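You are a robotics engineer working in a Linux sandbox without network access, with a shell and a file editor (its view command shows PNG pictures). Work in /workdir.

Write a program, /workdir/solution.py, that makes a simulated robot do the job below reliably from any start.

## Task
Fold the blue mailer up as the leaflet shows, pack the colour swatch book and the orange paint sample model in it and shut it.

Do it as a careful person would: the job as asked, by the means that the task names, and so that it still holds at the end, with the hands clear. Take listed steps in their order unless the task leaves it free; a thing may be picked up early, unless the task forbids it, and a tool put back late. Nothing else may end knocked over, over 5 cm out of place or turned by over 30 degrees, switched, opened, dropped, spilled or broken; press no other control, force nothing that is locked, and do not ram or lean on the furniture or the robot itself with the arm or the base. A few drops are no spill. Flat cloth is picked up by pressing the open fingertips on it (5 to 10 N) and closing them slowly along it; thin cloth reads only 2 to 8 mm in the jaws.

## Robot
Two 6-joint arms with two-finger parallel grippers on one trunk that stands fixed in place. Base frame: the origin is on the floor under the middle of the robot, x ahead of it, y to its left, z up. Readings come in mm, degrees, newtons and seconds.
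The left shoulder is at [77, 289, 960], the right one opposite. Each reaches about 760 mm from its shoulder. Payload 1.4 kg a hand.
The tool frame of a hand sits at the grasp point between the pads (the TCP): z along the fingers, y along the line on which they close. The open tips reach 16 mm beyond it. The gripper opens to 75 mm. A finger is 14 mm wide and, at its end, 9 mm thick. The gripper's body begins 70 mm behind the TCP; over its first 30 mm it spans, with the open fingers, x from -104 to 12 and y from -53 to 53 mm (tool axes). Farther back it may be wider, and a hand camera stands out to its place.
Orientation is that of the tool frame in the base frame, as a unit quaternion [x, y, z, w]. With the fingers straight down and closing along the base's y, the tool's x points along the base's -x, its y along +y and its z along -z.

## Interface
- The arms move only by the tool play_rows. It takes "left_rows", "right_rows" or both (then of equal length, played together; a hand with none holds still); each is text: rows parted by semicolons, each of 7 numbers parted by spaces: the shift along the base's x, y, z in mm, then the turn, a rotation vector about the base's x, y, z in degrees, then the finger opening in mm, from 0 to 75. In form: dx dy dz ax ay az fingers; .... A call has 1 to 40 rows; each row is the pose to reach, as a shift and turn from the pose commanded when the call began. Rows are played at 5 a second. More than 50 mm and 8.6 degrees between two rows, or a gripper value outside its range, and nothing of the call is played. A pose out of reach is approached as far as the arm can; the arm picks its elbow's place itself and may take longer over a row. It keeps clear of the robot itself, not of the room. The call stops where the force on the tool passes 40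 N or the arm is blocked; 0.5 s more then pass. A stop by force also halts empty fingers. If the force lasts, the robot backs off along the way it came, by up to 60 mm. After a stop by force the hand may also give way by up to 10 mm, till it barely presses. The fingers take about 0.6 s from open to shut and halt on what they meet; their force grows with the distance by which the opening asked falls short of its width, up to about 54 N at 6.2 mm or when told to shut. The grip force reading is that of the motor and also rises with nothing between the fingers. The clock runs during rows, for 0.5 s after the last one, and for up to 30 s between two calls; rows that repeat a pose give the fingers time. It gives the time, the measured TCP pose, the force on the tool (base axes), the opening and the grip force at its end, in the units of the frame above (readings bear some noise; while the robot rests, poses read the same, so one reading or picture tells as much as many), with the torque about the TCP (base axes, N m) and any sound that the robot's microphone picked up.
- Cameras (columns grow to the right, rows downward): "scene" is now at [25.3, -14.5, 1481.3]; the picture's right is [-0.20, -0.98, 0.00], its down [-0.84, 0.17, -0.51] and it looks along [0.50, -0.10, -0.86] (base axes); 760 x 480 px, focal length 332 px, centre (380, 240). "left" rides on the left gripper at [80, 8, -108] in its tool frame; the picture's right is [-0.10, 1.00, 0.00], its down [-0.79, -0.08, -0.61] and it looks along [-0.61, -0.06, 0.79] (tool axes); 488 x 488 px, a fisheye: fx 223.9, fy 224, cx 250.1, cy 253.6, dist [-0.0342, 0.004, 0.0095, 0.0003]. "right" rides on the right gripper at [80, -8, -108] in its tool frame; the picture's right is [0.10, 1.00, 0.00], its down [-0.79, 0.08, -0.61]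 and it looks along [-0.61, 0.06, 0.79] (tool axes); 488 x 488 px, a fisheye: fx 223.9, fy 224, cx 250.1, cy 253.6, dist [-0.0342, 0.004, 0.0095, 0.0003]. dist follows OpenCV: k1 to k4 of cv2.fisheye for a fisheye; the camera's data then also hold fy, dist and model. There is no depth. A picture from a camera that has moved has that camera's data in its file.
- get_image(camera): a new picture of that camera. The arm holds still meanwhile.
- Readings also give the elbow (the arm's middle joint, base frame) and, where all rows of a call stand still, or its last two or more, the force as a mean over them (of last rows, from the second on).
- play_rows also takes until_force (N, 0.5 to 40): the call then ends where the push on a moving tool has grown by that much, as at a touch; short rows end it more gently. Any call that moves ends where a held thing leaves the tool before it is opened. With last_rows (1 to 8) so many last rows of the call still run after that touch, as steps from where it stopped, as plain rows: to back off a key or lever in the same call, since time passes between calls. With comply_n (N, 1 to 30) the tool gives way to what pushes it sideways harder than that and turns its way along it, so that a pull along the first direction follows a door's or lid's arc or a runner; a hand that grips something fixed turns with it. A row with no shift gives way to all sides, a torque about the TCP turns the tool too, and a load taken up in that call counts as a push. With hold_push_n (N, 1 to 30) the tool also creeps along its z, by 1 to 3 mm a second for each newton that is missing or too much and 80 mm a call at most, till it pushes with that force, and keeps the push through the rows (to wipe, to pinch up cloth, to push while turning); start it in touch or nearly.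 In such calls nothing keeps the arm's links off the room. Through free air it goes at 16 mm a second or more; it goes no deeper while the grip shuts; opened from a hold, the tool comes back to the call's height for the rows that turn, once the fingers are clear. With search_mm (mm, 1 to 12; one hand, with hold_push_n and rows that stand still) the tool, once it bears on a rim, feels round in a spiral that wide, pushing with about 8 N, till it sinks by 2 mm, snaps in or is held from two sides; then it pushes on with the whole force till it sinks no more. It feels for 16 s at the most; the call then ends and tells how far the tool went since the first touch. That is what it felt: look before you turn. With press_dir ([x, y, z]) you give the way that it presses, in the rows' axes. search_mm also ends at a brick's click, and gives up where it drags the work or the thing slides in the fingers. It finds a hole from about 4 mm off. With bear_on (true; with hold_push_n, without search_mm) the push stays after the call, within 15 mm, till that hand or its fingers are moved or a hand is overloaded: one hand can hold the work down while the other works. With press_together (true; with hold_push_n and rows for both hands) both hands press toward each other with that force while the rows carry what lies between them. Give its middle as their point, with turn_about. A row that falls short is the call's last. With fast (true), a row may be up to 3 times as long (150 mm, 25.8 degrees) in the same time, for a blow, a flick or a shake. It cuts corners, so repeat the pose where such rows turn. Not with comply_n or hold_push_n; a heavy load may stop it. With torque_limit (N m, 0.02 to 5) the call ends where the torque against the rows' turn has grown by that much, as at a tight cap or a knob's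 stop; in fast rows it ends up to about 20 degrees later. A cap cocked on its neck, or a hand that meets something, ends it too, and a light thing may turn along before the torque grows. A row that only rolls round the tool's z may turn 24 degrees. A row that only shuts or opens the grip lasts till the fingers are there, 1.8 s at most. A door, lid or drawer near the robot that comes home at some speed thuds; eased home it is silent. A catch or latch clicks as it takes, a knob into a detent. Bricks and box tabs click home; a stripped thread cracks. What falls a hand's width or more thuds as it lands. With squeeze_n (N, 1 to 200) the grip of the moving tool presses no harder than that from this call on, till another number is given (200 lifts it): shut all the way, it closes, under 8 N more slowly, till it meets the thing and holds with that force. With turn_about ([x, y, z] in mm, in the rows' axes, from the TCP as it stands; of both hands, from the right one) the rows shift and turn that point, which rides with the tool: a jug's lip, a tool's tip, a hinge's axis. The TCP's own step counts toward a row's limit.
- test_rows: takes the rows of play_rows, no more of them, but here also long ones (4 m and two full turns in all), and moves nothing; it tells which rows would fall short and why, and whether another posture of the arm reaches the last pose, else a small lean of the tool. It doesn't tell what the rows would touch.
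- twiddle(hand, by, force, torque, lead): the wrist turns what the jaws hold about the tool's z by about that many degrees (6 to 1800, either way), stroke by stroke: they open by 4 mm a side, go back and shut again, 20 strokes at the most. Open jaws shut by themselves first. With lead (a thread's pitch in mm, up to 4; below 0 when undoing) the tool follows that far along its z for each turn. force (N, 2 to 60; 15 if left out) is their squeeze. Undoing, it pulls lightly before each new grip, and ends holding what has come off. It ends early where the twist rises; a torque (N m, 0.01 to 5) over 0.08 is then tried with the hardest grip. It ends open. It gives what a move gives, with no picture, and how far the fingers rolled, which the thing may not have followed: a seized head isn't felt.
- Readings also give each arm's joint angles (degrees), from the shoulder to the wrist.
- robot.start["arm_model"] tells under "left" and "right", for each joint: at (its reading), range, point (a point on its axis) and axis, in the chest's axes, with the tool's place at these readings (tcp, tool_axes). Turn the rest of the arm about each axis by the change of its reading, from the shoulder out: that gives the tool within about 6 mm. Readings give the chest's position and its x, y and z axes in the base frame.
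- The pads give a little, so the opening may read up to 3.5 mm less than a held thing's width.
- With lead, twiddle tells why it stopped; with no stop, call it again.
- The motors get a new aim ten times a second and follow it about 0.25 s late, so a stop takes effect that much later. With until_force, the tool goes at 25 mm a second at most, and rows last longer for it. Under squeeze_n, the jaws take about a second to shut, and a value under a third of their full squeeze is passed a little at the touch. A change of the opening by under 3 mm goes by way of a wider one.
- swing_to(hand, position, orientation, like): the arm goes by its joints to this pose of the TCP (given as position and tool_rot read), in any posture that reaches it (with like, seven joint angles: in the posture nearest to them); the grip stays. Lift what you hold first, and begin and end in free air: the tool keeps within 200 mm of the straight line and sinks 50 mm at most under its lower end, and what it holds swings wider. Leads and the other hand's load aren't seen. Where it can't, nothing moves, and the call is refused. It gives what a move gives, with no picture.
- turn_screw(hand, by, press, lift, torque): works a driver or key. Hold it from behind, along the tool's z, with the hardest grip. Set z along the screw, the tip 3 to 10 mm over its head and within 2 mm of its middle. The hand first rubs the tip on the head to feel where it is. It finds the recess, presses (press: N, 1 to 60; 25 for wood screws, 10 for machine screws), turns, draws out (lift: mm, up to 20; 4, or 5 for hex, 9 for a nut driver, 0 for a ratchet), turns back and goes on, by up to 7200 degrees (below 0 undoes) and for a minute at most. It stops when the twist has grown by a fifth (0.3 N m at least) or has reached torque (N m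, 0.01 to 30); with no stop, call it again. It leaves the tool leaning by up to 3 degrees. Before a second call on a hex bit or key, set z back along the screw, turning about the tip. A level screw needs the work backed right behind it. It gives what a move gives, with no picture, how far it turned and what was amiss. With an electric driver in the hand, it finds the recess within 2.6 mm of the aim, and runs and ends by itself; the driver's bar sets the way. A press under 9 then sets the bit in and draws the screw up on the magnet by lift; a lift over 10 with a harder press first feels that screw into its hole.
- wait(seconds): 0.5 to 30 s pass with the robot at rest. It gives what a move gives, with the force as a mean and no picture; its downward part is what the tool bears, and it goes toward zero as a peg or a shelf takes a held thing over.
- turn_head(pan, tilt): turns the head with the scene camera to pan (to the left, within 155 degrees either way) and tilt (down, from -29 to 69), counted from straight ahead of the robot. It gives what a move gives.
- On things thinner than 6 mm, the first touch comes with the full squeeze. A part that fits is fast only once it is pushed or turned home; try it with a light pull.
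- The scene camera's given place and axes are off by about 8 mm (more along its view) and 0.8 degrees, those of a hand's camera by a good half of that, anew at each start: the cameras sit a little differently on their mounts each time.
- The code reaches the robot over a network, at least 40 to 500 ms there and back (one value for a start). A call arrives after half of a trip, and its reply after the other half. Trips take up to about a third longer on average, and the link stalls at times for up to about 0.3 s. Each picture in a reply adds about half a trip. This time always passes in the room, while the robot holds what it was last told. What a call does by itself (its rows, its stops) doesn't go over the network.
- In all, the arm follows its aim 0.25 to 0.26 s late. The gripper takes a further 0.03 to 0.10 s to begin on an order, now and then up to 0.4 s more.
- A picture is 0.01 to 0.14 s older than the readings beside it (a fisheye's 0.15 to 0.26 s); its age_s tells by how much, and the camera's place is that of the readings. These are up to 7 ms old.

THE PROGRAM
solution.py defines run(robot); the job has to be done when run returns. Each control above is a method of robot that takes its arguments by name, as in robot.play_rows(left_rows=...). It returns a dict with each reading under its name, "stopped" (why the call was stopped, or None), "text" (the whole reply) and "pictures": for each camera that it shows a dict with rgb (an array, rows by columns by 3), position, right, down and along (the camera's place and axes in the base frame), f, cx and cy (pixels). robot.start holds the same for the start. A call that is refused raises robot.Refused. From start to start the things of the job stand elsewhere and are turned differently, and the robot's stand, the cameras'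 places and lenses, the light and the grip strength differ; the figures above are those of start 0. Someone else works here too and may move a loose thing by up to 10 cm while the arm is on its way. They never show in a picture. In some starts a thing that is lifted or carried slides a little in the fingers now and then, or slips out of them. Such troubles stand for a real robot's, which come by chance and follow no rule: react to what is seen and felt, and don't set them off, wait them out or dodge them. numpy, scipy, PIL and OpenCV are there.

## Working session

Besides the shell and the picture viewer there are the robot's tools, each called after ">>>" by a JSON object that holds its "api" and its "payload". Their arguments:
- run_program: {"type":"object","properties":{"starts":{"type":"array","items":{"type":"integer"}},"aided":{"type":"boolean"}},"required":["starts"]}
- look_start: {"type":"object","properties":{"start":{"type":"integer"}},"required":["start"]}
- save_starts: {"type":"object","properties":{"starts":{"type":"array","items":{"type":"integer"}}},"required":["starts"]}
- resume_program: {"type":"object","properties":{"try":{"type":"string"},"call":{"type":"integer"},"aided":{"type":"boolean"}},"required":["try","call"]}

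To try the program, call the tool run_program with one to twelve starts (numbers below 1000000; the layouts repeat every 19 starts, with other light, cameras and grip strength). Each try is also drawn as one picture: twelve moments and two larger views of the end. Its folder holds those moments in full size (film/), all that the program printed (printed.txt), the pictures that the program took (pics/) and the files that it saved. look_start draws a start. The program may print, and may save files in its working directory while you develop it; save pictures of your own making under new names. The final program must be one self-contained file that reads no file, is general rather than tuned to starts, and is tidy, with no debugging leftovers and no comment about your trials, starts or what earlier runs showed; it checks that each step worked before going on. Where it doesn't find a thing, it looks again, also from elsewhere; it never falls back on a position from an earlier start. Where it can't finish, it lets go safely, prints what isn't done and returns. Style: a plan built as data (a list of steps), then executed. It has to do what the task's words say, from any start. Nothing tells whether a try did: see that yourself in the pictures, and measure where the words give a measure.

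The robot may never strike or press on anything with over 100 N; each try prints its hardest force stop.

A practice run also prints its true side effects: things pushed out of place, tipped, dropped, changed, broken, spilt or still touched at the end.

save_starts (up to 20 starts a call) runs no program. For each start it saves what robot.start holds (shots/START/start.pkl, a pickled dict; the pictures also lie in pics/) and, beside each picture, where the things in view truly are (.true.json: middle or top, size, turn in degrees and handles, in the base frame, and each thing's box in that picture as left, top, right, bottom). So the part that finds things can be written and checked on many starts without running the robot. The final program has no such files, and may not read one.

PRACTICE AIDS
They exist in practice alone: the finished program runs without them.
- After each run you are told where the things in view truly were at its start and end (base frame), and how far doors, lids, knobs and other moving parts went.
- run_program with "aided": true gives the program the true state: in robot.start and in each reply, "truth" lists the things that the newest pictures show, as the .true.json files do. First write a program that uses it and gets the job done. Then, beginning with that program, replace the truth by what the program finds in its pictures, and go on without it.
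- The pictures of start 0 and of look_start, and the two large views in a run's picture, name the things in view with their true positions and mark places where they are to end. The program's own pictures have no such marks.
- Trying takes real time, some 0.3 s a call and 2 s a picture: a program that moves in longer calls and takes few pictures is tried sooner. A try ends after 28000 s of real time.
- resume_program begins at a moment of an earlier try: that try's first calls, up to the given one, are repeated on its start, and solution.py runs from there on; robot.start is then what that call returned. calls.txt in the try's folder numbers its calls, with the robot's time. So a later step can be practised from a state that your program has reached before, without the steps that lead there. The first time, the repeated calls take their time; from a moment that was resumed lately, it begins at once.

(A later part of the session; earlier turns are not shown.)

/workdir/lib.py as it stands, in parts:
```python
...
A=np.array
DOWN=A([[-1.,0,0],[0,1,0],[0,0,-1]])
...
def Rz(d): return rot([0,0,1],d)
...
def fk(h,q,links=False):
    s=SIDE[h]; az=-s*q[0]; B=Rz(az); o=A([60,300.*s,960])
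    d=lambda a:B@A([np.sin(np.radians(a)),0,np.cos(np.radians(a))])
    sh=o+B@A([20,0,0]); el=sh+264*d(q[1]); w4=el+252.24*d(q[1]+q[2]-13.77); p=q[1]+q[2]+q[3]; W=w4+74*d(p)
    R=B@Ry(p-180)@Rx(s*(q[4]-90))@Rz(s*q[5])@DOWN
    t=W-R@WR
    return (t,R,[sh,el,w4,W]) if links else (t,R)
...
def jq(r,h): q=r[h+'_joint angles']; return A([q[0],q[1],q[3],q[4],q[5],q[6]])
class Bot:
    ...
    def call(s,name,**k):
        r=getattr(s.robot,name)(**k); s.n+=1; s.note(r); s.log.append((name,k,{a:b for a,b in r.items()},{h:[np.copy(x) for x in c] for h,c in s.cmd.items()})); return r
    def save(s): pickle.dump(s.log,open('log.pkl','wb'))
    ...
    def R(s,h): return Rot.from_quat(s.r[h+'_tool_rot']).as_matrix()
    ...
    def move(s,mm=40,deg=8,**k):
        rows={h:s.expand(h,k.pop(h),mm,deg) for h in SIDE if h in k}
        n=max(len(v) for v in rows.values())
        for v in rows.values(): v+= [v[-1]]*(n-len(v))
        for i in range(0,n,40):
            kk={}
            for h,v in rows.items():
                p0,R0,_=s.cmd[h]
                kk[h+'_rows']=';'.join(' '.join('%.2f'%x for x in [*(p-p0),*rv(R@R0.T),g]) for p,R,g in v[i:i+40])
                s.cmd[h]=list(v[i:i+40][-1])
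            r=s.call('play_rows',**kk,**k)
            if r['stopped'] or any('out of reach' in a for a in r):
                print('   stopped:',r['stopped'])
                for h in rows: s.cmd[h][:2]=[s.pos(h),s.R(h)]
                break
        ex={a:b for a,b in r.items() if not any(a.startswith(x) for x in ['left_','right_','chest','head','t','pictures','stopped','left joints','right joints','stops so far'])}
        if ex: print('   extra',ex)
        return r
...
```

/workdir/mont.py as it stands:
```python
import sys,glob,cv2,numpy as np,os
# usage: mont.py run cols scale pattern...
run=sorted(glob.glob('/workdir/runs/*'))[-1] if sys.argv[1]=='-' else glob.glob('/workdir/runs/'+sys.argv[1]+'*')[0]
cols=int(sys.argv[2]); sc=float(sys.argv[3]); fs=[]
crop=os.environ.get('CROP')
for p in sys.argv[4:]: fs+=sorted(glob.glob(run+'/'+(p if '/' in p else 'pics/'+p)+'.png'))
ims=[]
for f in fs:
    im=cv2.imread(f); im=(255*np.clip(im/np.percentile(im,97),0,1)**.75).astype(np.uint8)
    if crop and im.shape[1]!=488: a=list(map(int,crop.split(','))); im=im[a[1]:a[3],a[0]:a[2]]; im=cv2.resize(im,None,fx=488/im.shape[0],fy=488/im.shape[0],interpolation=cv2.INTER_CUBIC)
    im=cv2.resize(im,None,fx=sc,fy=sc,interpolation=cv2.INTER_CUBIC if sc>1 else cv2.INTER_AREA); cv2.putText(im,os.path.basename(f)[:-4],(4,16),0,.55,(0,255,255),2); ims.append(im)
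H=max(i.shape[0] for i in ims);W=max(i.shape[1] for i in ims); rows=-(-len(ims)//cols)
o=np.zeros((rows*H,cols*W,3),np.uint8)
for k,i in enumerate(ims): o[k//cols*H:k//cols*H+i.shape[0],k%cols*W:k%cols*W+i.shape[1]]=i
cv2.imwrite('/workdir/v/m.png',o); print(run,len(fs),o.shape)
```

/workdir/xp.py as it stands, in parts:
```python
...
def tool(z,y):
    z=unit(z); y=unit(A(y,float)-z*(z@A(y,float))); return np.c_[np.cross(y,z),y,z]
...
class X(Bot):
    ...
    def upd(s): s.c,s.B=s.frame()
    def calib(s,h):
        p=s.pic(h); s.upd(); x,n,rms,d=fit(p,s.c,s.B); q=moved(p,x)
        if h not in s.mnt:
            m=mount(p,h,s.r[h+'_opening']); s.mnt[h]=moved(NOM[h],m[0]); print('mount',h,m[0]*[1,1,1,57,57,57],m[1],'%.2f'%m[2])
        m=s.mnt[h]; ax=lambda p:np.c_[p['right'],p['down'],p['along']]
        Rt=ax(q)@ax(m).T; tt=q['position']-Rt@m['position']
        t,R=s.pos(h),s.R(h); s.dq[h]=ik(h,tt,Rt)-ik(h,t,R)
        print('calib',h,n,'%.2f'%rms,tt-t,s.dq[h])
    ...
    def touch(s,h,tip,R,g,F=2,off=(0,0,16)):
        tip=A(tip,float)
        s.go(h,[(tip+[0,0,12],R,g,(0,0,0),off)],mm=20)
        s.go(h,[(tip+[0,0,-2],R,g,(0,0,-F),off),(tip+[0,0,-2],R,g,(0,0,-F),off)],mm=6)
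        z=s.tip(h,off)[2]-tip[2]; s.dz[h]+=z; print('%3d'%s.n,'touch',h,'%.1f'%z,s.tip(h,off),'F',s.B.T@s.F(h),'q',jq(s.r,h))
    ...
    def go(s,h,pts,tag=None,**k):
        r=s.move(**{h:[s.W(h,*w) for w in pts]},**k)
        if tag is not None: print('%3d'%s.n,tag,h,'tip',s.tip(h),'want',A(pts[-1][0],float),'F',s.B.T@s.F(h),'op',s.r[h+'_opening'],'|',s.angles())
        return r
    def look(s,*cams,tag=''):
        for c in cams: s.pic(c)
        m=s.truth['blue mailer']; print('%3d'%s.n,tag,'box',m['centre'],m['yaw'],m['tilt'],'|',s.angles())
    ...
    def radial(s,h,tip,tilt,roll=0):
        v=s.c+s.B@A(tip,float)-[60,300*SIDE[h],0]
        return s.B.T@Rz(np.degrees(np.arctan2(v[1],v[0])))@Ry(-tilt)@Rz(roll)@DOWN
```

```bash
cd /workdir; for r in $(ls -d runs/* | tail -3); do echo $r; cut -c1-170 $r/printed.txt; done
```

```text
runs/012_start27
mount left [-0.6 -0.2  1.3  0.   0.2  0.2] 79 0.12
calib left 226 0.39 [ 2.2 -1.4  0.5] [ 0.7  0.7 -1.1  0.8  1.9  4.2]
  5 touch left -0.2 [ 39.7 -43.2   2.5] F [ 2.  -0.8  3.3] q [ -7.6  36.5 110.9  32.   86.6  -9. ]
  6 press left tip [ 39.8 -81.1   1. ] want [ 40.  -42.    2.5] F [-0.6  0.1  7.9] op 75.1 | 
  7 close left tip [ 40.1 -80.    0.9] want [ 40.  -46.    2.5] F [0.2 0.4 6.8] op 67.7 | 
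  8 lift left tip [ 39.7 -78.6   3.3] want [ 40.  -47.    2.5] F [-1.2 -1.   7.8] op 67.6 | FW=4
  9 lift left tip [ 39.8 -77.3   6.6] want [ 40.  -47.    2.5] F [-3.1 -1.4  5.2] op 64.6 | FW=1
 10  box [421.0, 260.0, 741.0] -178.0 0 | FW=1
 11 lift left tip [ 39.9 -76.   10.3] want [ 40.  -47.    2.5] F [0.6 1.  7.5] op 62.3 | FW=1
 12 lift left tip [ 39.8 -73.9  14.8] want [ 40.  -47.    2.5] F [ 1.4 -0.8  5.9] op 57.7 | FW=1
 13  box [421.0, 262.0, 741.0] -178.0 0 | FW=1
 14 lift left tip [ 39.7 -70.7  16.8] want [ 40.  -47.    2.5] F [ 0.7 -1.6  5.1] op 49.5 | FW=1
 15 lift left tip [ 39.6 -67.   13.1] want [ 40.  -47.    2.5] F [ 1.2 -1.7  7. ] op 35.9 | FW=1
 16 lift left tip [ 38.9 -64.    8.3] want [ 40.  -47.    2.5] F [-1.4 -1.2  5.4] op 21.6 | FW=1
 17 lift left tip [ 38.3 -60.6   4.6] want [ 40.  -47.    2.5] F [-1.7 -1.2  3.4] op 9.7 | FW=1
 18 lift left tip [ 38.7 -54.4   2.4] want [ 40.  -47.    2.5] F [-0.8 -1.3  4.8] op 0.0 | FW=1
 19  box [420.0, 266.0, 741.0] -179.0 0 | FW=1
 20 grip left tip [ 41.8 -52.   30.5] want [ 40.  -51.5  31.5] F [-0.   0.2 -0.8] op 0.0 | FW=1
 21 over90 left tip [ 41.8 -52.   30.5] want [ 40.  -51.5  31.5] F [-0.4  0.1 -0.2] op 0.0 | FW=1
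 22 open left tip [ 40.9 -51.3  31. ] want [ 40.  -51.5  31.5] F [-0.9  0.1 -0.7] op 74.9 | FW=1
 23  box [420.0, 264.0, 742.0] -179.0 0 | FW=1
 24 grip left tip [ 41.2 -51.5  31.6] want [ 40.  -51.5  31.5] F [ 0.2  0.  -0.2] op 0.0 | FW=1
 25 over110 left tip [ 39.8 -42.1  30.3] want [ 40.  -41.2  29.7] F [0.9 0.6 0.6] op 0.0 | FW=1
 26 open left tip [ 40.2 -51.1  30.4] want [ 40.  -51.5  31.5] F [-1.   0.2 -0.2] op 75.1 | FW=1
 27  box [420.0, 264.0, 742.0] -179.0 0 | FW=1
 28 grip left tip [ 40.7 -50.9  30.4] want [ 40.  -51.5  31.5] F [-1.7  0.2 -0.4] op 0.0 | FW=1
 29 over130 left tip [ 41.2 -31.3  25.2] want [ 40.  -32.2  24.5] F [ 1.2 -1.1 -0.4] op 0.0 | FW=1
 30 open left tip [ 40.9 -51.5  29.5] want [ 40.  -51.5  31.5] F [-0.2  0.3 -0.3] op 75.3 | FW=1
 31  box [420.0, 264.0, 742.0] -179.0 0 | FW=1
 32 grip left tip [ 41.3 -50.7  28.8] want [ 40.  -51.5  31.5] F [-1.3  0.1 -0.5] op 0.0 | FW=1
 33 over145 left tip [ 40.1 -26.7  19.2] want [ 40.  -26.9  18.7] F [ 1.6 -1.5  0.7] op 0.0 | FW=1
 34 open left tip [ 40.9 -50.3  29.7] want [ 40.  -51.5  31.5] F [-1.   0.2 -0.4] op 75.1 | FW=1
 35  box [418.0, 259.0, 742.0] -178.0 0 | FW=1
 38  box [418.0, 259.0, 742.0] -178.0 0 | FW=1
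runs/012_start43
mount left [-4.6  5.7  0.1 -0.1  0.8  0.1] 78 0.18
calib left 141 0.23 [ 0.3 -1.   1.4] [ 0.7 -0.1 -0.1  0.2  1.1  0.2]
  5 touch left 0.4 [-62.3 -73.2   2.5] F [ 1.3 -1.1  2.5] q [ -1.7  38.1 108.3  34.   87.3 -17. ]
  6 press left tip [-101.2  -73.4    1.1] want [-62.  -75.    2.5] F [1.  0.8 7.2] op 74.9 | 
  7 close left tip [-100.8  -72.8    1.3] want [-68.  -75.    2.5] F [-0.8  0.7  6.8] op 62.5 | 
  8 lift left tip [-99.6 -72.4   3.7] want [-69.  -75.    2.5] F [-0.7  0.9  8.2] op 60.7 | LFE=1
  9 lift left tip [-98.8 -72.2   6.6] want [-70.  -75.    2.5] F [0.5 1.  6.9] op 57.7 | LFE=1
 10  box [429.0, 197.0, 741.0] -106.0 0 | LFE=1
 11 lift left tip [-97.4 -72.6   9.6] want [-72.  -75.    2.5] F [-0.7 -0.9  6.8] op 54.1 | LFE=1
 12 lift left tip [-96.6 -72.3  12.7] want [-74.  -75.    2.5] F [-0.8  0.1  5.8] op 47.7 | LFE=1
 13 lift left tip [-94.8 -72.2  11.8] want [-77.  -75.    2.5] F [-0.1  0.3  7.5] op 39.4 | LFE=1
 14  box [429.0, 202.0, 742.0] -107.0 0 | LFE=1
 15 lift left tip [-93.2 -72.2   9.3] want [-80.  -75.    2.5] F [-0.3 -0.2  7.2] op 28.0 | LFE=1
 16 lift left tip [-90.5 -72.2   4.7] want [-81.  -75.    2.5] F [-0.3  0.1  5.4] op 13.8 | LFE=1
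 17 lift left tip [-85.9 -72.2   2.5] want [-82.  -75.    2.5] F [0.5 1.2 5.7] op 0.0 | LFE=1
 18  box [430.0, 206.0, 742.0] -108.0 0 | LFE=1
 19 grip left tip [-85.5 -76.9  19.9] want [-85.  -75.   21.5] F [ 0.2 -0.1 -0.4] op 0.0 | LFE=1
 20 over90 left tip [-85.5 -76.8  19.9] want [-85.  -75.   21.5] F [ 0.1 -0.1 -0.6] op 0.0 | LFE=1
 21 open left tip [-85.1 -76.5  20.7] want [-85.  -75.   21.5] F [-0.1  0.7 -0.4] op 74.8 | LFE=1
 22  box [430.0, 206.0, 742.0] -108.0 0 | LFE=1
 23 grip left tip [-84.7 -75.9  21.3] want [-85.  -75.   21.5] F [-0.1  0.3 -0.4] op 0.0 | LFE=1
 24 over110 left tip [-78.9 -73.9  22.6] want [-78.2 -75.   20.3] F [-0.4  0.6  0.5] op 0.0 | LFE=1
 25 open left tip [-85.  -74.6  22.8] want [-85.  -75.   21.5] F [ 0.8 -1.4  0.7] op 74.8 | LFE=1
 26  box [430.0, 206.0, 742.0] -108.0 0 | LFE=1
 27 grip left tip [-84.6 -75.4  22.9] want [-85.  -75.   21.5] F [ 0.6 -0.8  0. ] op 0.1 | LFE=1
 28 over130 left tip [-72.3 -74.8  17.1] want [-72.1 -75.   16.8] F [-0.6 -1.5  0.3] op 0.1 | LFE=1
 29 open left tip [-84.9 -74.4  22.9] want [-85.  -75.   21.5] F [ 0.3 -1.   0.1] op 74.7 | LFE=1
 30  box [428.0, 200.0, 742.0] -107.0 0 | LFE=1
 31 grip left tip [-84.5 -75.   22.6] want [-85.  -75.   21.5] F [ 0.5 -1.3  0.3] op 0.3 | LFE=1
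 32 over145 left tip [-68.7 -75.   13.5] want [-68.6 -75.   13. ] F [-0.5 -1.5  1. ] op 0.3 | LFE=1
 33 open left tip [-85.1 -73.8  22.8] want [-85.  -75.   21.5] F [ 0.5 -1.1  0. ] op 74.7 | LFE=1
 34  box [425.0, 188.0, 742.0] -105.0 0 | LFE=1
 37  box [425.0, 188.0, 742.0] -105.0 0 | LFE=1
runs/012_start6
mount left [-1.8 -0.3  5.8  0.   0.6  0.3] 61 0.19
calib left 204 0.32 [4.2 6.1 0.9] [-0.8  1.2 -1.4  1.1  2.1  4. ]
   stopped: None
   extra {'right hand out of reach, approached as far as the arm can': 'row 8 (row 8: the arm would meet the other arm; short by 4.0 mm and 1.0 degrees)'}
mount right [-3.3  1.   4.9 -0.1 -0.1 -0.3] 79 0.20
calib right 249 0.22 [0.6 0.1 0.6] [ 1.3 -0.4  0.6 -0.9  3.4 -1.8]
   stopped: None
   extra {'right hand out of reach, approached as far as the arm can': 'row 1 (row 1: the arm would meet the other arm; short by 17.0 mm and 1.0 degrees)'}
   stopped: None
   extra {'right hand out of reach, approached as far as the arm can': 'row 1 (row 1: the arm would meet the other arm; short by 5.0 mm and 0.0 degrees)'}
  8 touch right 75.2 [172.1 -33.7   2.5] F [ 0.9 -0.6  0.3] q [ 28.2  33.  100.7  11.3  85.8  -3.7]
   stopped: None
   extra {'right hand out of reach, approached as far as the arm can': 'row 1 (row 1: the arm would meet the other arm; short by 37.0 mm and 4.0 degrees)'}
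  9 hold right tip [170.2 -29.2   6. ] want [58.  22.   2.5] F [ 0.6 -0.8  0. ] op 0.2 | 
   stopped: None
   extra {'left hand out of reach, approached as far as the arm can': 'row 1 (row 1: the arm would meet the other arm; short by 16.0 mm and 2.0 degrees)'}
   stopped: None
   extra {'left hand out of reach, approached as far as the arm can': 'row 1 (row 1: the arm would meet the other arm; short by 5.0 mm and 0.0 degrees)'}
 11 touch left 64.5 [ -74.9 -113.9    0. ] F [-0.5 -0.8  0.9] q [ 40.6  42.7  91.6  60.5 106.6 -32.9]
   stopped: None
   extra {'left hand out of reach, approached as far as the arm can': 'row 2 (row 2: the arm would meet the other arm; short by 6.0 mm and 2.0 degrees)'}
 12 push left tip [ -69.4 -113.2   -2.3] want [ -70.  -100.    -1.5] F [-0.4  0.9  0.3] op 0.3 | 
   stopped: None
   extra {'left hand out of reach, approached as far as the arm can': 'row 2 (row 2: the arm would meet the other arm; short by 5.0 mm and 2.0 degrees)'}
 13 arc left tip [ -69.3 -113.3   -2. ] want [ -70. -100.    6.] F [-0.9  0.6  0.1] op 0.3 | 
   stopped: None
   extra {'left hand out of reach, approached as far as the arm can': 'row 1 (row 1: the arm would meet the other arm; short by 3.0 mm and 1.0 degrees)'}
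 14 arc left tip [ -69.3 -113.3   -2. ] want [-70. -99.  14.] F [-0.9 -0.2  0.1] op 0.3 | 
   stopped: None
   extra {'left hand out of reach, approached as far as the arm can': 'row 2 (row 2: the arm would meet the other arm; short by 6.0 mm and 1.0 degrees)'}
 15 arc left tip [ -69.3 -113.3   -2. ] want [-70. -96.  22.] F [-0.6  0.4  1.5] op 0.3 | 
   stopped: None
   extra {'left hand out of reach, approached as far as the arm can': 'row 1 (row 1: the arm would meet the other arm; short by 3.0 mm and 0.0 degrees)'}
 16 arc left tip [ -69.3 -113.4   -2.1] want [-70. -90.  30.] F [-1.6  0.5  1.4] op 0.3 | 
   stopped: None
   extra {'left hand out of reach, approached as far as the arm can': 'row 2 (row 2: the arm would meet the other arm; short by 5.0 mm and 1.0 degrees)'}
 17 arc left tip [ -69.3 -113.4   -2.1] want [-70. -82.  38.] F [-0.4 -0.4  0.9] op 0.3 | 
   stopped: None
   extra {'left hand out of reach, approached as far as the arm can': 'row 2 (row 2: the arm would meet the other arm; short by 6.0 mm and 0.0 degrees)'}
 18 arc left tip [ -69.3 -113.5   -2.1] want [-70. -72.  44.] F [ 0.  -0.3  0.6] op 0.3 | 
   stopped: None
   extra {'left hand out of reach, approached as far as the arm can': 'row 1 (row 1: the arm would meet the other arm; short by 3.0 mm and 0.0 degrees)'}
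 19 arc left tip [ -69.3 -113.5   -2.2] want [-70. -62.  46.] F [-0.4  0.2  0.3] op 0.3 | 
   stopped: None
   extra {'left hand out of reach, approached as far as the arm can': 'row 2 (row 2: the arm would meet the other arm; short by 5.0 mm and 0.0 degrees)'}
 20 arc left tip [ -69.3 -113.5   -2.2] want [-70. -50.  46.] F [-0.4  0.4  1.3] op 0.3 | 
 21  box [481.0, 114.0, 741.0] -77.0 0 | 
   stopped: None
   extra {'left hand out of reach, approached as far as the arm can': 'row 1 (row 1: the arm would meet the other arm; short by 6.0 mm and 0.0 degrees)'}
 22 over left tip [ -69.5 -113.6   -2.2] want [-70. -50.  46.] F [-0.2 -0.3  0.5] op 0.3 | 
   stopped: None
   extra {'left hand out of reach, approached as far as the arm can': 'row 1 (row 1: the arm would meet the other arm; short by 10.0 mm and 1.0 degrees)'}
 23 back left tip [ -69.5 -113.6   -2.3] want [ -70. -115.   45.] F [-0.6  0.2  0.5] op 0.3 | 
 24  box [481.0, 114.0, 741.0] -77.0 0 | 
   stopped: None
   extra {'left hand out of reach, approached as far as the arm can': 'row 1 (row 1: the arm would meet the other arm; short by 6.0 mm and 0.0 degrees)'}
 25 over left tip [ -69.5 -113.6   -2.3] want [-70. -36.  44.] F [-0.5  0.5  0.5] op 0.3 | 
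   stopped: None
   extra {'left hand out of reach, approached as far as the arm can': 'row 1 (row 1: the arm would meet the other arm; short by 9.0 mm and 1.0 degrees)'}
 26 back left tip [ -69.5 -113.7   -2.3] want [ -70. -115.   45.] F [-0.4 -0.1  1. ] op 0.3 | 
 27  box [481.0, 114.0, 741.0] -77.0 0 | 
   stopped: None
   extra {'left hand out of reach, approached as far as the arm can': 'row 1 (row 1: the arm would meet the other arm; short by 6.0 mm and 0.0 degrees)'}
 28 over left tip [ -69.5 -113.7   -2.4] want [-70. -24.  38.] F [-0.1  0.1  0.1] op 0.3 | 
   stopped: None
   extra {'left hand out of reach, approached as far as the arm can': 'row 1 (row 1: the arm would meet the other arm; short by 9.0 mm and 1.0 degrees)'}
 29 back left tip [ -69.5 -113.7   -2.4] want [ -70. -115.   45.] F [-0.4  0.4  0.2] op 0.3 | 
 30  box [481.0, 114.0, 741.0] -77.0 0 | 
   stopped: None
   extra {'left hand out of reach, approached as far as the arm can': 'row 1 (row 1: the arm would meet the other arm; short by 6.0 mm and 0.0 degrees)'}
 31 over left tip [ -69.5 -113.8   -2.4] want [-70. -12.  26.] F [-0.2  0.6  0.2] op 0.3 | 
   stopped: None
   extra {'left hand out of reach, approached as far as the arm can': 'row 1 (row 1: the arm would meet the other arm; short by 9.0 mm and 1.0 degrees)'}
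 32 back left tip [ -69.5 -113.8   -2.4] want [ -70. -115.   45.] F [-0.1 -0.2 -0.3] op 0.3 | 
 33  box [481.0, 114.0, 741.0] -77.0 0 | 
 35  box [481.0, 114.0, 741.0] -77.0 0 | 
```

```bash
cd /workdir && cat > /tmp/a.py <<'EOF'
import sys; sys.path.insert(0,'/workdir')
from lib import *
def parts(h,q):
    t,R,(sh,el,w4,W)=fk(h,q,True); T=lambda *v:t+R@A(v,float)
    return dict(fore=(el,w4),wr=(w4,W),body=(W,T(-44,0,-85)),rail=(T(-44,-53,-80),T(-44,53,-80)),cam=(T(0,0,-110),T(80,0,-108)),fing=(T(-20,0,-70),T(0,0,16)))
def sd(a,b):
    u=np.linspace(0,1,30)[:,None]; P=a[0]+(a[1]-a[0])*u; Q=b[0]+(b[1]-b[0])*u
    return np.linalg.norm(P[:,None]-Q[None],axis=2).min()
for run,idx in [('012_start6',[5,9,13,30]),('011_start6',[7,8,9,12,16,20])]:
    log=pickle.load(open('/workdir/runs/%s/log.pkl'%run,'rb'))
    for i in idx:
        r=log[i-1][2]
        if 'left_position' not in r: continue
        a,b=parts('left',jq(r,'left')),parts('right',jq(r,'right'))
        d=sorted((round(sd(a[k],b[l])),k,l) for k in a for l in b)[:4]
        print(run,i,[k for k in r if 'reach' in k],d)
EOF
python3 /tmp/a.py; python3 mont.py 012_start6 2 1 '*scene'
```

```text
012_start6 5 ['right hand out of reach, approached as far as the arm can'] [(112, 'body', 'rail'), (112, 'wr', 'rail'), (127, 'rail', 'rail'), (135, 'fore', 'rail')]
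012_start6 9 ['right hand out of reach, approached as far as the arm can'] [(112, 'body', 'rail'), (112, 'wr', 'rail'), (126, 'rail', 'rail'), (134, 'fore', 'rail')]
012_start6 13 ['left hand out of reach, approached as far as the arm can'] [(111, 'body', 'rail'), (111, 'wr', 'rail'), (126, 'rail', 'rail'), (134, 'fore', 'rail')]
011_start6 7 ['right hand out of reach, approached as far as the arm can'] [(84, 'rail', 'rail'), (123, 'body', 'rail'), (133, 'rail', 'body'), (134, 'fing', 'rail')]
011_start6 8 ['right hand out of reach, approached as far as the arm can'] [(85, 'rail', 'rail'), (125, 'body', 'rail'), (133, 'rail', 'body'), (136, 'fing', 'rail')]
011_start6 9 ['right hand out of reach, approached as far as the arm can'] [(85, 'rail', 'rail'), (125, 'body', 'rail'), (133, 'rail', 'body'), (136, 'fing', 'rail')]
011_start6 12 [] [(84, 'rail', 'rail'), (121, 'body', 'rail'), (124, 'rail', 'fing'), (131, 'wr', 'rail')]
011_start6 16 [] [(68, 'rail', 'rail'), (108, 'body', 'rail'), (119, 'rail', 'fing'), (120, 'rail', 'body')]
011_start6 20 [] [(55, 'rail', 'rail'), (80, 'body', 'rail'), (97, 'fing', 'rail'), (106, 'rail', 'body')]
/workdir/runs/012_start6 2 (480, 1520, 3)
```

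View /workdir/v/m.png

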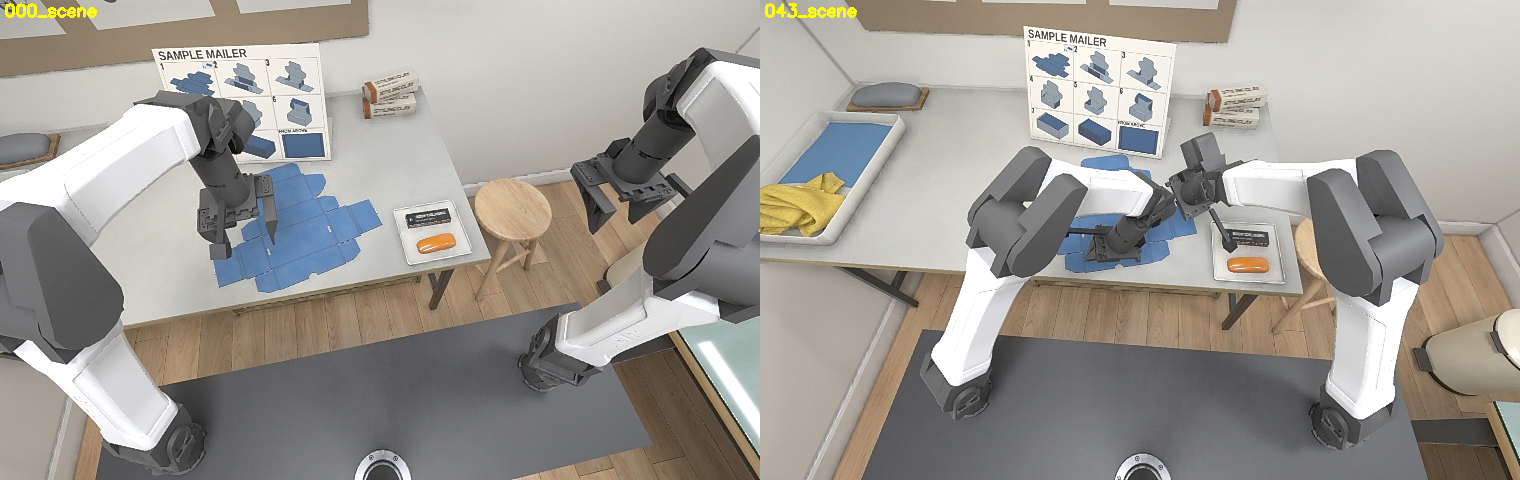

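```bash
cd /workdir && cat >> xp.py <<'EOF'
import os,sys,contextlib,traceback
L,R='left','right'; Z=(0,0,0)
side=lambda t:tool([0,np.sin(np.radians(t)),-np.cos(np.radians(t))],[0,1,0])
def cs(a): return np.cos(np.radians(a))
def sn(a): return np.sin(np.radians(a))
def main(robot,fs):
    n=int(os.environ.get('ST') or os.getcwd().split('start')[-1].split('_')[0]); b=X(robot); b.upd(); b.k=n//19
    f=fs[n] if isinstance(fs,dict) else fs[n//19%len(fs)]
    if getattr(robot,'dry',False) is True: return f(b)
    with open('log.txt','w') as o, contextlib.redirect_stdout(o):
        try: f(b)
        except BaseException: traceback.print_exc(file=o)
        finally: b.save()
EOF
python3 - <<'EOF'
s=open('/workdir/lib.py').read()
s=s.replace("print('   extra',ex)","print('   extra',str(list(ex.values()))[:150])").replace("                print('   stopped:',r['stopped'])\n","                if r['stopped']: print('   stopped:',r['stopped'])\n")
open('/workdir/lib.py','w').write(s)
EOF
cat > solution.py <<'EOF'
import sys; sys.path.insert(0,'/workdir')
from xp import *
def two(b):
    H=b.radial(R,[58,10,0],45)
    sd=lambda t:side(t)@Rz(180)
    o=(6,0,16)
    b.move(right=[([330,-300,930],DOWN,75)])
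    b.go(L,[([-65,-120,60],sd(5),75)]); b.calib(L)
    b.go(R,[([140,0,70],H,75)]); b.calib(R)
    b.touch(R,[58,10,2.5],H,0,off=o)
    b.go(R,[([58,10,2.5],H,0,(0,0,-12),o)],tag='hold')
    S=sd(5); x=-70
    b.touch(L,[x,-122,0],S,0)
    b.go(L,[([x,-100,-1.5],S,0)],mm=3,tag='push')
    for y,z in [(-100,6),(-99,14),(-96,22),(-90,30),(-82,38),(-72,44),(-62,46),(-50,46)]: b.go(L,[([x,y,z],S,0)],mm=3,tag='arc')
    b.look(L)
    for y,z,t in [(-50,46,5),(-36,44,5),(-24,38,5),(-12,26,0)]:
        b.go(L,[([x,y,z],sd(t),0)],mm=6,tag='over')
        b.go(L,[([x,-70,45],S,0),([x,-115,45],S,0)],mm=10,tag='back'); b.look(L)
    b.call('wait',seconds=15); b.look('scene')
def one(b):
    x=40; sf=lambda t:side(t)@Rz(180); sq={27:4,46:9}[b.k*19+8]
    b.go(L,[([x,-80,60],sf(0),75)]); b.calib(L)
    b.touch(L,[x,-43,2.5],sf(2),75,off=(0,-37.5,16))
    P=lambda y,t,g,F=6,G=0:([x,y,2.5],sf(t),G,(0,0,-F),(0,-g/2,16))
    b.go(L,[P(-43,2,75,3,75)],tag='press')
    b.go(L,[P(-43,2,75,3)]*3,tag='close',squeeze_n=sq)
    for t in [-3,-8,-14,-22,-28,-34,-25,-15,-5,0]:
        b.go(L,[P(-46,t,b.r['left_opening'],4)],deg=2,mm=3,tag='lift',squeeze_n=sq)
    b.look(L)
    G=lambda a,g,d=30:([x,-51.5-d*cs(a),1.5+d*sn(a)],sf(90-a),g)
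    for a in (90,110,130,145):
        b.go(L,[G(90,50),G(90,50),G(90,0),G(90,0),G(90,0)],tag='grip',squeeze_n=20)
        b.go(L,[G(k,0) for k in range(90,a+1,5)]+[G(a,0)],tag='over%d'%a)
        b.go(L,[G(k,min(75,(a-k)*3+10)) for k in range(a,89,-5)]+[G(90,75)]*4,tag='open')
    b.call('wait',seconds=15); b.look(L)
def run(robot): main(robot,{5:two,27:one,46:one})
EOF
for s in 5 27; do python3 dry.py $s 2>&1 | tail -3; done
```

```text
dry ok 34 calls 52 s
dry ok 31 calls 50 s
```

>>> {"api": "run_program", "payload": {"starts": [5,27,46], "aided": true}}

```text
start 5: the program ran to its end; ended at 70 s after 34 calls; force stops 0; side effects: sample box is still touched; picture: runs/013_start5/film.png
truly, at the start (base frame, mm): blue mailer middle [428.0, 197.0, 741.0], turned -106.0 degrees; colour swatch book middle [508.0, -290.0, 752.0], turned -148.0 degrees; blue mailer inside top [432.0, 196.0, 743.0], turned -106.0 degrees; orange paint sample model middle [466.0, -227.0, 753.0], turned -143.0 degrees; blue mailer front wall middle [350.0, 219.0, 741.0], turned to 0.0 degrees (shut 90.0, open 0.0); blue mailer right front ear middle [321.0, 116.0, 741.0], turned to -0.0 degrees (shut 90.0, open 0.0); blue mailer right outer wall middle [395.0, 82.0, 741.0], turned to -0.0 degrees (shut 90.0, open 0.0); blue mailer left front ear middle [380.0, 322.0, 741.0], turned to -0.0 degrees (shut 90.0, open 0.0); blue mailer right wall top middle [386.0, 50.0, 741.0], turned to -0.0 degrees (shut 90.0, open 0.0); blue mailer back wall middle [507.0, 174.0, 741.0], turned to -0.0 degrees (shut 90.0, open 0.0); blue mailer left outer wall middle [461.0, 311.0, 741.0], turned to -0.0 degrees (shut 90.0, open 0.0); blue mailer right inner wall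 middle [377.0, 18.0, 741.0], turned to -0.0 degrees (shut 90.0, open 0.0); blue mailer right back ear middle [476.0, 71.0, 741.0], turned to 0.0 degrees (shut 90.0, open 0.0); blue mailer left wall top middle [470.0, 344.0, 741.0], turned to -0.0 degrees (shut 90.0, open 0.0); blue mailer left back ear middle [535.0, 278.0, 741.0], turned to 0.0 degrees (shut 90.0, open 0.0); blue mailer left inner wall middle [480.0, 375.0, 741.0], turned to -0.0 degrees (shut 90.0, open 0.0)
truly, at the end (base frame, mm): blue mailer middle [431.0, 199.0, 741.0], turned -106.0 degrees; colour swatch book middle [508.0, -290.0, 752.0], turned -148.0 degrees; blue mailer inside top [434.0, 198.0, 743.0], turned -106.0 degrees; blue mailer right outer wall middle [397.0, 85.0, 742.0], turned to 0.0 degrees (shut 90.0, open 0.0); blue mailer left front ear middle [384.0, 325.0, 742.0], turned to -0.0 degrees (shut 90.0, open 0.0); blue mailer right back ear middle [478.0, 73.0, 742.0], turned to 0.0 degrees (shut 90.0, open 0.0); blue mailer right wall top middle [387.0, 52.0, 742.0], turned to -0.0 degrees (shut 90.0, open 0.0); blue mailer front wall middle [352.0, 222.0, 742.0], turned to 0.6 degrees (shut 90.0, open 0.0); blue mailer right front ear middle [323.0, 118.0, 742.0], turned to 0.0 degrees (shut 90.0, open 0.0); blue mailer back wall middle [509.0, 176.0, 741.0], turned to 0.0 degrees (shut 90.0, open 0.0); blue mailer right inner wall middle [378.0, 21.0, 742.0], turned to -0.0 degrees (shut 90.0, open 0.0); blue mailer left outer wall middle [464.0, 313.0, 741.0], turned to -0.0 degrees (shut 90.0, open 0.0); blue mailer right lid wing middle [558.0, 58.0, 741.0], turned to 0.0 degrees (shut 90.0, open 0.0); blue mailer left wall top middle [474.0, 345.0, 742.0], turned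 to -0.0 degrees (shut 90.0, open 0.0); blue mailer lid middle [586.0, 153.0, 742.0], turned to -0.0 degrees (shut 90.0, open 0.0); blue mailer left inner wall middle [483.0, 377.0, 742.0], turned to -0.0 degrees (shut 90.0, open 0.0)
truly, parts that move: blue mailer front wall turns from 90 (shut) to 0 (open) degrees: 0 at the start, 0 to 0.6 on the way, 0.6 at the end; blue mailer right front ear turns from 90 (shut) to 0 (open) degrees: -0 at the start, -0 to -0 on the way, 0 at the end; blue mailer right outer wall turns from 90 (shut) to 0 (open) degrees: -0 at the start, -0 to -0 on the way, 0 at the end; blue mailer left front ear turns from 90 (shut) to 0 (open) degrees: -0 at the start, -0 to -0 on the way, -0 at the end; blue mailer right wall top turns from 90 (shut) to 0 (open) degrees: -0 at the start, -0 to -0 on the way, -0 at the end; blue mailer back wall turns from 90 (shut) to 0 (open) degrees: -0 at the start, -0 to -0 on the way, 0 at the end; blue mailer left outer wall turns from 90 (shut) to 0 (open) degrees: -0 at the start, -0 to -0 on the way, -0 at the end; blue mailer right inner wall turns from 90 (shut) to 0 (open) degrees: -0 at the start, -0 to -0 on the way, -0 at the end

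start 27: the program ran to its end; ended at 93 s after 31 calls; force stops 0; side effects: none; picture: runs/013_start27/film.png
truly, at the start (base frame, mm): blue mailer middle [421.0, 258.0, 741.0], turned -178.0 degrees; colour swatch book middle [315.0, -107.0, 752.0], turned 8.0 degrees; blue mailer inside top [421.0, 254.0, 743.0], turned -178.0 degrees; orange paint sample model middle [328.0, -182.0, 753.0], turned 13.0 degrees; white sample tray middle [321.0, -143.0, 745.0], turned 10.0 degrees; blue mailer right outer wall middle [302.0, 255.0, 741.0], turned to -0.0 degrees (shut 90.0, open 0.0); blue mailer right wall top middle [268.0, 254.0, 741.0], turned to -0.0 degrees (shut 90.0, open 0.0); blue mailer right back ear middle [316.0, 174.0, 741.0], turned to 0.0 degrees (shut 90.0, open 0.0); blue mailer right inner wall middle [235.0, 252.0, 741.0], turned to -0.0 degrees (shut 90.0, open 0.0); blue mailer right lid wing middle [327.0, 93.0, 741.0], turned to 0.0 degrees (shut 90.0, open 0.0); blue mailer right front ear middle [311.0, 336.0, 741.0], turned to -0.0 degrees (shut 90.0, open 0.0); blue mailer tuck flap middle [428.0, 19.0, 741.0], turned to -0.0 degrees (shut 90.0, open 0.0); blue mailer back wall middle [423.0, 176.0, 741.0], turned to -0.0 degrees (shut 90.0, open 0.0); blue mailer front wall middle [418.0, 340.0, 741.0], turned to 0.0 degrees (shut 90.0, open 0.0); blue mailer lid middle [426.0, 96.0, 741.0], turned to -0.0 degrees (shut 90.0, open 0.0); blue mailer left back ear middle [531.0, 181.0, 741.0], turned to 0.0 degrees (shut 90.0, open 0.0)
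truly, at the end (base frame, mm): blue mailer middle [423.0, 222.0, 742.0], turned -176.0 degrees; colour swatch book middle [315.0, -109.0, 752.0], turned 7.0 degrees; blue mailer inside top [423.0, 218.0, 743.0], turned -176.0 degrees; orange paint sample model middle [327.0, -184.0, 753.0], turned 12.0 degrees; blue mailer front wall middle [418.0, 303.0, 742.0], turned to 0.3 degrees (shut 90.0, open 0.0); blue mailer right front ear middle [311.0, 295.0, 742.0], turned to 0.1 degrees (shut 90.0, open 0.0); blue mailer right outer wall middle [304.0, 214.0, 742.0], turned to 0.1 degrees (shut 90.0, open 0.0); blue mailer right wall top middle [271.0, 212.0, 742.0], turned to -0.0 degrees (shut 90.0, open 0.0); blue mailer left front ear middle [525.0, 309.0, 742.0], turned to 0.0 degrees (shut 90.0, open 0.0); blue mailer right inner wall middle [238.0, 210.0, 742.0], turned to -0.0 degrees (shut 90.0, open 0.0); blue mailer back wall middle [428.0, 140.0, 742.0], turned to -0.0 degrees (shut 90.0, open 0.0); blue mailer left outer wall middle [542.0, 229.0, 742.0], turned to 0.0 degrees (shut 90.0, open 0.0); blue mailer right back ear middle [321.0, 135.0, 742.0], turned to 0.1 degrees (shut 90.0, open 0.0); blue mailer left wall top middle [576.0, 232.0, 742.0], turned to -0.0 degrees (shut 90.0, open 0.0); blue mailer left back ear middle [536.0, 148.0, 742.0], turned to 0.1 degrees (shut 90.0, open 0.0); white sample tray middle [321.0, -145.0, 745.0], turned 9.0 degrees
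truly, parts that move: blue mailer right outer wall turns from 90 (shut) to 0 (open) degrees: -0 at the start, -0 to 0.1 on the way, 0.1 at the end; blue mailer right wall top turns from 90 (shut) to 0 (open) degrees: -0 at the start, -0 to -0 on the way, -0 at the end; blue mailer right back ear turns from 90 (shut) to 0 (open) degrees: 0 at the start, 0 to 0.1 on the way, 0.1 at the end; blue mailer right inner wall turns from 90 (shut) to 0 (open) degrees: -0 at the start, -0 to -0 on the way, -0 at the end; blue mailer right lid wing turns from 90 (shut) to 0 (open) degrees: 0 at the start, 0 to 0 on the way, 0 at the end; blue mailer right front ear turns from 90 (shut) to 0 (open) degrees: -0 at the start, -0 to 0.1 on the way, 0.1 at the end; blue mailer tuck flap turns from 90 (shut) to 0 (open) degrees: -0 at the start, -0 to -0 on the way, -0 at the end; blue mailer back wall turns from 90 (shut) to 0 (open) degrees: -0 at the start, -0 to -0 on the way, -0 at the end

start 46: the program ran to its end; ended at 91 s after 31 calls; force stops 0; side effects: none; picture: runs/013_start46/film.png
truly, at the start (base frame, mm): blue mailer middle [421.0, 259.0, 741.0], turned -178.0 degrees; colour swatch book middle [315.0, -107.0, 752.0], turned 8.0 degrees; blue mailer inside top [421.0, 255.0, 743.0], turned -178.0 degrees; orange paint sample model middle [328.0, -182.0, 753.0], turned 13.0 degrees; blue mailer right outer wall middle [302.0, 255.0, 741.0], turned to -0.0 degrees (shut 90.0, open 0.0); blue mailer right front ear middle [310.0, 336.0, 741.0], turned to -0.0 degrees (shut 90.0, open 0.0); blue mailer right wall top middle [268.0, 254.0, 741.0], turned to -0.0 degrees (shut 90.0, open 0.0); blue mailer right back ear middle [316.0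, 175.0, 741.0], turned to 0.0 degrees (shut 90.0, open 0.0); blue mailer front wall middle [418.0, 340.0, 741.0], turned to 0.0 degrees (shut 90.0, open 0.0); blue mailer right inner wall middle [235.0, 253.0, 741.0], turned to -0.0 degrees (shut 90.0, open 0.0); blue mailer back wall middle [423.0, 176.0, 741.0], turned to -0.0 degrees (shut 90.0, open 0.0); blue mailer right lid wing middle [327.0, 93.0, 741.0], turned to 0.0 degrees (shut 90.0, open 0.0); blue mailer lid middle [426.0, 96.0, 741.0], turned to -0.0 degrees (shut 90.0, open 0.0); blue mailer left front ear middle [525.0, 343.0, 741.0], turned to -0.0 degrees (shut 90.0, open 0.0); blue mailer left outer wall middle [539.0, 262.0, 741.0], turned to -0.0 degrees (shut 90.0, open 0.0); blue mailer left back ear middle [531.0, 182.0, 741.0], turned to 0.0 degrees (shut 90.0, open 0.0)
truly, at the end (base frame, mm): blue mailer middle [423.0, 220.0, 742.0], turned -176.0 degrees; colour swatch book middle [316.0, -110.0, 752.0], turned 7.0 degrees; blue mailer inside top [423.0, 216.0, 743.0], turned -176.0 degrees; orange paint sample model middle [327.0, -185.0, 753.0], turned 12.0 degrees; blue mailer front wall middle [417.0, 302.0, 742.0], turned to 0.2 degrees (shut 90.0, open 0.0); blue mailer right front ear middle [310.0, 293.0, 742.0], turned to 0.8 degrees (shut 90.0, open 0.0); blue mailer right outer wall middle [304.0, 212.0, 742.0], turned to 0.1 degrees (shut 90.0, open 0.0); blue mailer right wall top middle [270.0, 209.0, 742.0], turned to -0.0 degrees (shut 90.0, open 0.0); blue mailer left front ear middle [524.0, 308.0, 742.0], turned to 0.3 degrees (shut 90.0, open 0.0); blue mailer right inner wall middle [237.0, 207.0, 742.0], turned to -0.0 degrees (shut 90.0, open 0.0); blue mailer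 back wall middle [429.0, 138.0, 742.0], turned to -0.0 degrees (shut 90.0, open 0.0); blue mailer left outer wall middle [541.0, 229.0, 742.0], turned to 0.0 degrees (shut 90.0, open 0.0); blue mailer right back ear middle [321.0, 132.0, 742.0], turned to 0.0 degrees (shut 90.0, open 0.0); blue mailer left wall top middle [575.0, 231.0, 742.0], turned to -0.0 degrees (shut 90.0, open 0.0); blue mailer left back ear middle [536.0, 148.0, 742.0], turned to 0.0 degrees (shut 90.0, open 0.0); blue mailer left inner wall middle [608.0, 234.0, 742.0], turned to -0.0 degrees (shut 90.0, open 0.0)
truly, parts that move: blue mailer right outer wall turns from 90 (shut) to 0 (open) degrees: -0 at the start, -0 to 0.1 on the way, 0.1 at the end; blue mailer right front ear turns from 90 (shut) to 0 (open) degrees: -0 at the start, -0 to 0.8 on the way, 0.8 at the end; blue mailer right wall top turns from 90 (shut) to 0 (open) degrees: -0 at the start, -0 to -0 on the way, -0 at the end; blue mailer right back ear turns from 90 (shut) to 0 (open) degrees: 0 at the start, 0 to 0 on the way, 0 at the end; blue mailer front wall turns from 90 (shut) to 0 (open) degrees: 0 at the start, 0 to 0.2 on the way, 0.2 at the end; blue mailer right inner wall turns from 90 (shut) to 0 (open) degrees: -0 at the start, -0 to -0 on the way, -0 at the end; blue mailer back wall turns from 90 (shut) to 0 (open) degrees: -0 at the start, -0 to -0 on the way, -0 at the end; blue mailer right lid wing turns from 90 (shut) to 0 (open) degrees: 0 at the start, 0 to 0 on the way, 0 at the end
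```

```bash
cd /workdir; for r in $(ls -d runs/* | tail -3); do echo $r; cut -c1-150 $r/log.txt | sed 's/want \[[^]]*\]//; s/  */ /g' | head -40; done
```

```text
runs/013_start27
mount left [-0.6 -0.2 1.4 0.1 0.2 0.2] 79 0.11
calib left 226 0.43 [ 2.1 -1.4 0.6] [ 0.6 0.7 -1.2 0.9 1.8 4.2]
 4 touch left -0.1 [ 39.8 -44.3 2.5] F [0.7 0.2 2.2] q [ -7.8 36.5 110.8 32.2 86.6 -9.1]
 5 press left tip [ 39.8 -81.9 1.6] F [-1.2 -1.2 3.2] op 75.1 | 
 6 close left tip [ 37.3 -85.4 2.4] F [ 0.1 -0.4 3. ] op 0.0 | 
 7 lift left tip [ 36.3 -54. 2.7] F [ 1.2 -1.4 2.1] op 0.0 | 
 8 lift left tip [ 36.6 -52.4 2.6] F [ 1.5 -1.5 4.2] op 0.0 | 
 9 lift left tip [ 36.8 -51.5 3.6] F [ 0.4 -1.3 2.7] op 0.0 | 
 10 lift left tip [ 37.6 -50.9 3.8] F [ 2.4 -2.6 5.5] op 0.0 | 
 11 lift left tip [ 37.4 -50.2 4.8] F [-1.3 -0.7 3.3] op 0.0 | 
 12 lift left tip [ 38.3 -49.8 5.2] F [ 2.7 -2.5 5.4] op 0.0 | 
 13 lift left tip [ 37.2 -51.6 4.6] F [-3. 1. 3.3] op 0.0 | 
 14 lift left tip [ 36.8 -51.5 3.5] F [-2.4 -0.2 3.3] op 0.0 | 
 15 lift left tip [ 36.3 -52.8 2.5] F [-0.4 -1.3 6.2] op 0.0 | 
 16 lift left tip [ 36.7 -52.5 2.2] F [ 1.9 -1.5 4.5] op 0.0 | 
 17 box [424.0, 223.0, 741.0] -177.0 0 | 
 18 grip left tip [ 39.6 -52.4 28.9] F [-0.1 0.1 -0.5] op 0.0 | 
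 19 over90 left tip [ 39.5 -52.4 28.9] F [ 0.3 -0.2 -0.3] op 0.0 | 
 20 open left tip [ 39. -52.5 28.5] F [ 0. 0.1 -0.3] op 74.9 | 
 21 grip left tip [ 38.9 -52.5 28.6] F [-0. 0.1 -0.2] op 0.0 | 
 22 over110 left tip [ 39.8 -42. 29.8] F [ 1. -1.8 -0.2] op 0.0 | 
 23 open left tip [ 41.4 -51.6 30.5] F [-0.4 0.6 -0.7] op 74.8 | 
 24 grip left tip [ 41. -51.9 31.4] F [-0.2 0.1 -0.2] op 0.0 | 
 25 over130 left tip [ 41.2 -31.8 25. ] F [ 0.5 -0.1 0.2] op 0.0 | 
 26 open left tip [ 40.8 -50.5 30.2] F [-0.5 -0. -0.5] op 75.0 | 
 27 grip left tip [ 40.5 -50.6 30.7] F [-0.1 -0. -0.1] op 0.0 | 
 28 over145 left tip [ 41.1 -27.1 19.4] F [ 1.1 -1.3 0.5] op 0.0 | 
 29 open left tip [ 39.8 -49.9 29.2] F [-0.2 0. -0.4] op 74.9 | 
 31 box [423.0, 222.0, 742.0] -176.0 0 | 
runs/013_start46
mount left [-0.4 2.9 -6.3 0.2 -0. 0.1] 78 0.18
calib left 226 0.45 [ 1.4 -0.1 2.2] [ 0.4 0.2 -0.9 0.9 1.8 3.9]
 4 touch left 1.8 [ 38.9 -43.5 2.5] F [-1.2 -1.4 2.1] q [ -7.6 36.9 110.2 32.5 86.5 -9.1]
 5 press left tip [ 38.9 -81.5 1.4] F [0. 0.2 2.4] op 74.7 | 
 6 close left tip [ 37.8 -85.3 2.5] F [ 0. -0.3 2.8] op 0.2 | RFE=1
 7 lift left tip [ 37. -55.1 2.5] F [-1. -2.4 3.8] op 0.2 | RFE=1
 8 lift left tip [ 37.6 -53.9 2.9] F [ 1.5 -1.9 3.9] op 0.2 | RFE=1
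 9 lift left tip [ 37.7 -52.4 3.1] F [ 3.1 -1.9 5.5] op 0.2 | RFE=1
 10 lift left tip [ 38.3 -50.9 4. ] F [ 2.2 -1. 4.3] op 0.2 | RFE=1
 11 lift left tip [ 38.5 -50.5 4.6] F [ 2.1 -2.8 4.3] op 0.2 | RFE=1
 12 lift left tip [ 38.9 -49.9 5.2] F [ 1.2 -0.9 4.6] op 0.2 | RFE=1
 13 lift left tip [ 37.9 -50.8 4.2] F [-1.9 -0.8 4.2] op 0.2 | RFE=1
 14 lift left tip [ 37.4 -51.8 3.7] F [-4.4 -0.4 3.4] op 0.2 | RFE=1
 15 lift left tip [ 37.1 -52.1 2.7] F [-2.2 -0.9 3.9] op 0.2 | RFE=1
 16 lift left tip [ 37. -52.5 2.4] F [-2.1 -0.2 3.8] op 0.2 | RFE=1
 17 box [424.0, 223.0, 741.0] -176.0 0 | RFE=1
 18 grip left tip [ 41.6 -50.7 30.3] F [-0.1 0.2 -0.3] op 0.2 | RFE=1
 19 over90 left tip [ 41.6 -50.7 30.3] F [-0. 0.2 -0.3] op 0.2 | RFE=1
 20 open left tip [ 41.7 -50.8 30.5] F [ 0.4 -0. 0. ] op 75.0 | RFE=1
 21 grip left tip [ 41.3 -51. 30.5] F [ 0.3 0.1 -0.3] op 0.1 | RFE=1
 22 over110 left tip [ 39.8 -41. 30.1] F [ 2.9 -2.1 0.3] op 0.1 | RFE=1
 23 open left tip [ 40.9 -52. 29.8] F [-0.2 0.2 -0.2] op 75.0 | RFE=1
 24 grip left tip [ 40.1 -51. 30.6] F [-0.1 0.1 -0.2] op 1.0 | RFE=1
 25 over130 left tip [ 40.5 -32.5 25.2] F [ 1.9 -0.9 0.2] op 1.0 | RFE=1
 26 open left tip [ 41.6 -50.9 30.3] F [-1.5 0. -0.6] op 74.6 | RFE=1
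 27 grip left tip [ 40.3 -51.2 31.6] F [ 0.3 0.1 -0.3] op 0.0 | RFE=1
 28 over145 left tip [ 40. -26.4 19.2] F [ 2.7 -2.7 1.3] op 0.0 | RFE=1
 29 open left tip [ 41.4 -51.3 29.8] F [-0.2 0.4 -0.4] op 74.7 | RFE=1
 31 box [423.0, 220.0, 742.0] -176.0 0 | RFE=1
runs/013_start5
mount left [-4.9 3.2 5.7 0.2 0.3 -0. ] 79 0.22
calib left 126 0.25 [-1.2 -0.8 -0.1] [ 0.5 0. -0.1 0.3 0.5 -0.8]
mount right [ 0. -3.4 -3.4 -0.3 -0.1 -0.1] 77 0.20
calib right 256 0.35 [ 2.6 -5.4 -4.4] [ 0.1 0.5 -0.1 0.5 1.6 -2.1]
 7 touch right 3.7 [58.8 11.1 2.5] F [ 1.7 -0.5 2.8] q [50.3 51.4 91.5 -8.8 88.4 1.8]
 8 hold right tip [57.3 11.5 2.8] F [-1.9 0.9 10. ] op 0.1 | 
 10 touch left 0.4 [ -71. -123.4 0. ] F [ 0.3 -0.8 6.1] q [-10.1 22.6 136.7 16.2 87.5 65.3]
 11 push left tip [ -68.4 -119.8 -0.5] F [-1. -4.5 5.4] op 0.0 | 
 12 arc left tip [ -68.8 -117. 1. ] F [-1.1 -2.2 -1.4] op 0.0 | 
 13 arc left tip [ -68.7 -114.2 7.9] F [-0.3 -1. -0.9] op 0.0 | 
 14 arc left tip [-71.6 -98.9 19.1] F [ 0.2 -0. -0.6] op 0.0 | 
 15 arc left tip [-71.4 -93.2 27.1] F [-0.4 0.1 -1. ] op 0.0 | 
 16 arc left tip [-71.5 -85. 34.9] F [-0.3 -0.9 -1.1] op 0.0 | 
 17 arc left tip [-72.5 -72.3 43.6] F [ 0.9 -1.7 -0.1] op 0.0 | 
 18 arc left tip [-71.9 -63.4 46.3] F [-0.3 -1.2 1. ] op 0.0 | 
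 19 arc left tip [-71.5 -51.9 46.1] F [ 0.3 -1. 0. ] op 0.0 | 
 20 box [431.0, 199.0, 741.0] -106.0 0 | 
 21 over left tip [-71.6 -51.8 46.2] F [ 0.1 -1.1 0.1] op 0.0 | 
 22 back left tip [ -69.7 -115.1 44. ] F [-0.3 1.9 -0.8] op 0.0 | 
 23 box [431.0, 199.0, 741.0] -106.0 0 | 
 24 over left tip [-70.3 -36.3 45.2] F [ 0. -1.9 -0.3] op 0.0 | 
 25 back left tip [ -70. -115.6 44.2] F [-0.1 1.8 -0.1] op 0.0 | 
 26 box [431.0, 199.0, 741.0] -106.0 0 | 
 27 over left tip [-69.8 -23.7 38.8] F [ 0.6 -3.2 0.2] op 0.0 | 
 28 back left tip [ -70.5 -115.4 44. ] F [ 0.1 1.9 -0.5] op 0.0 | 
 29 box [431.0, 199.0, 741.0] -106.0 0 | 
 30 over left tip [-70.1 -12. 26.9] F [ 0.5 -2.8 0.9] op 0.0 | 
 31 back left tip [ -69.8 -114.8 45. ] F [-0.7 1.5 -0.2] op 0.0 | 
 32 box [431.0, 199.0, 741.0] -106.0 0 | 
 34 box [431.0, 199.0, 741.0] -106.0 0 | 
```

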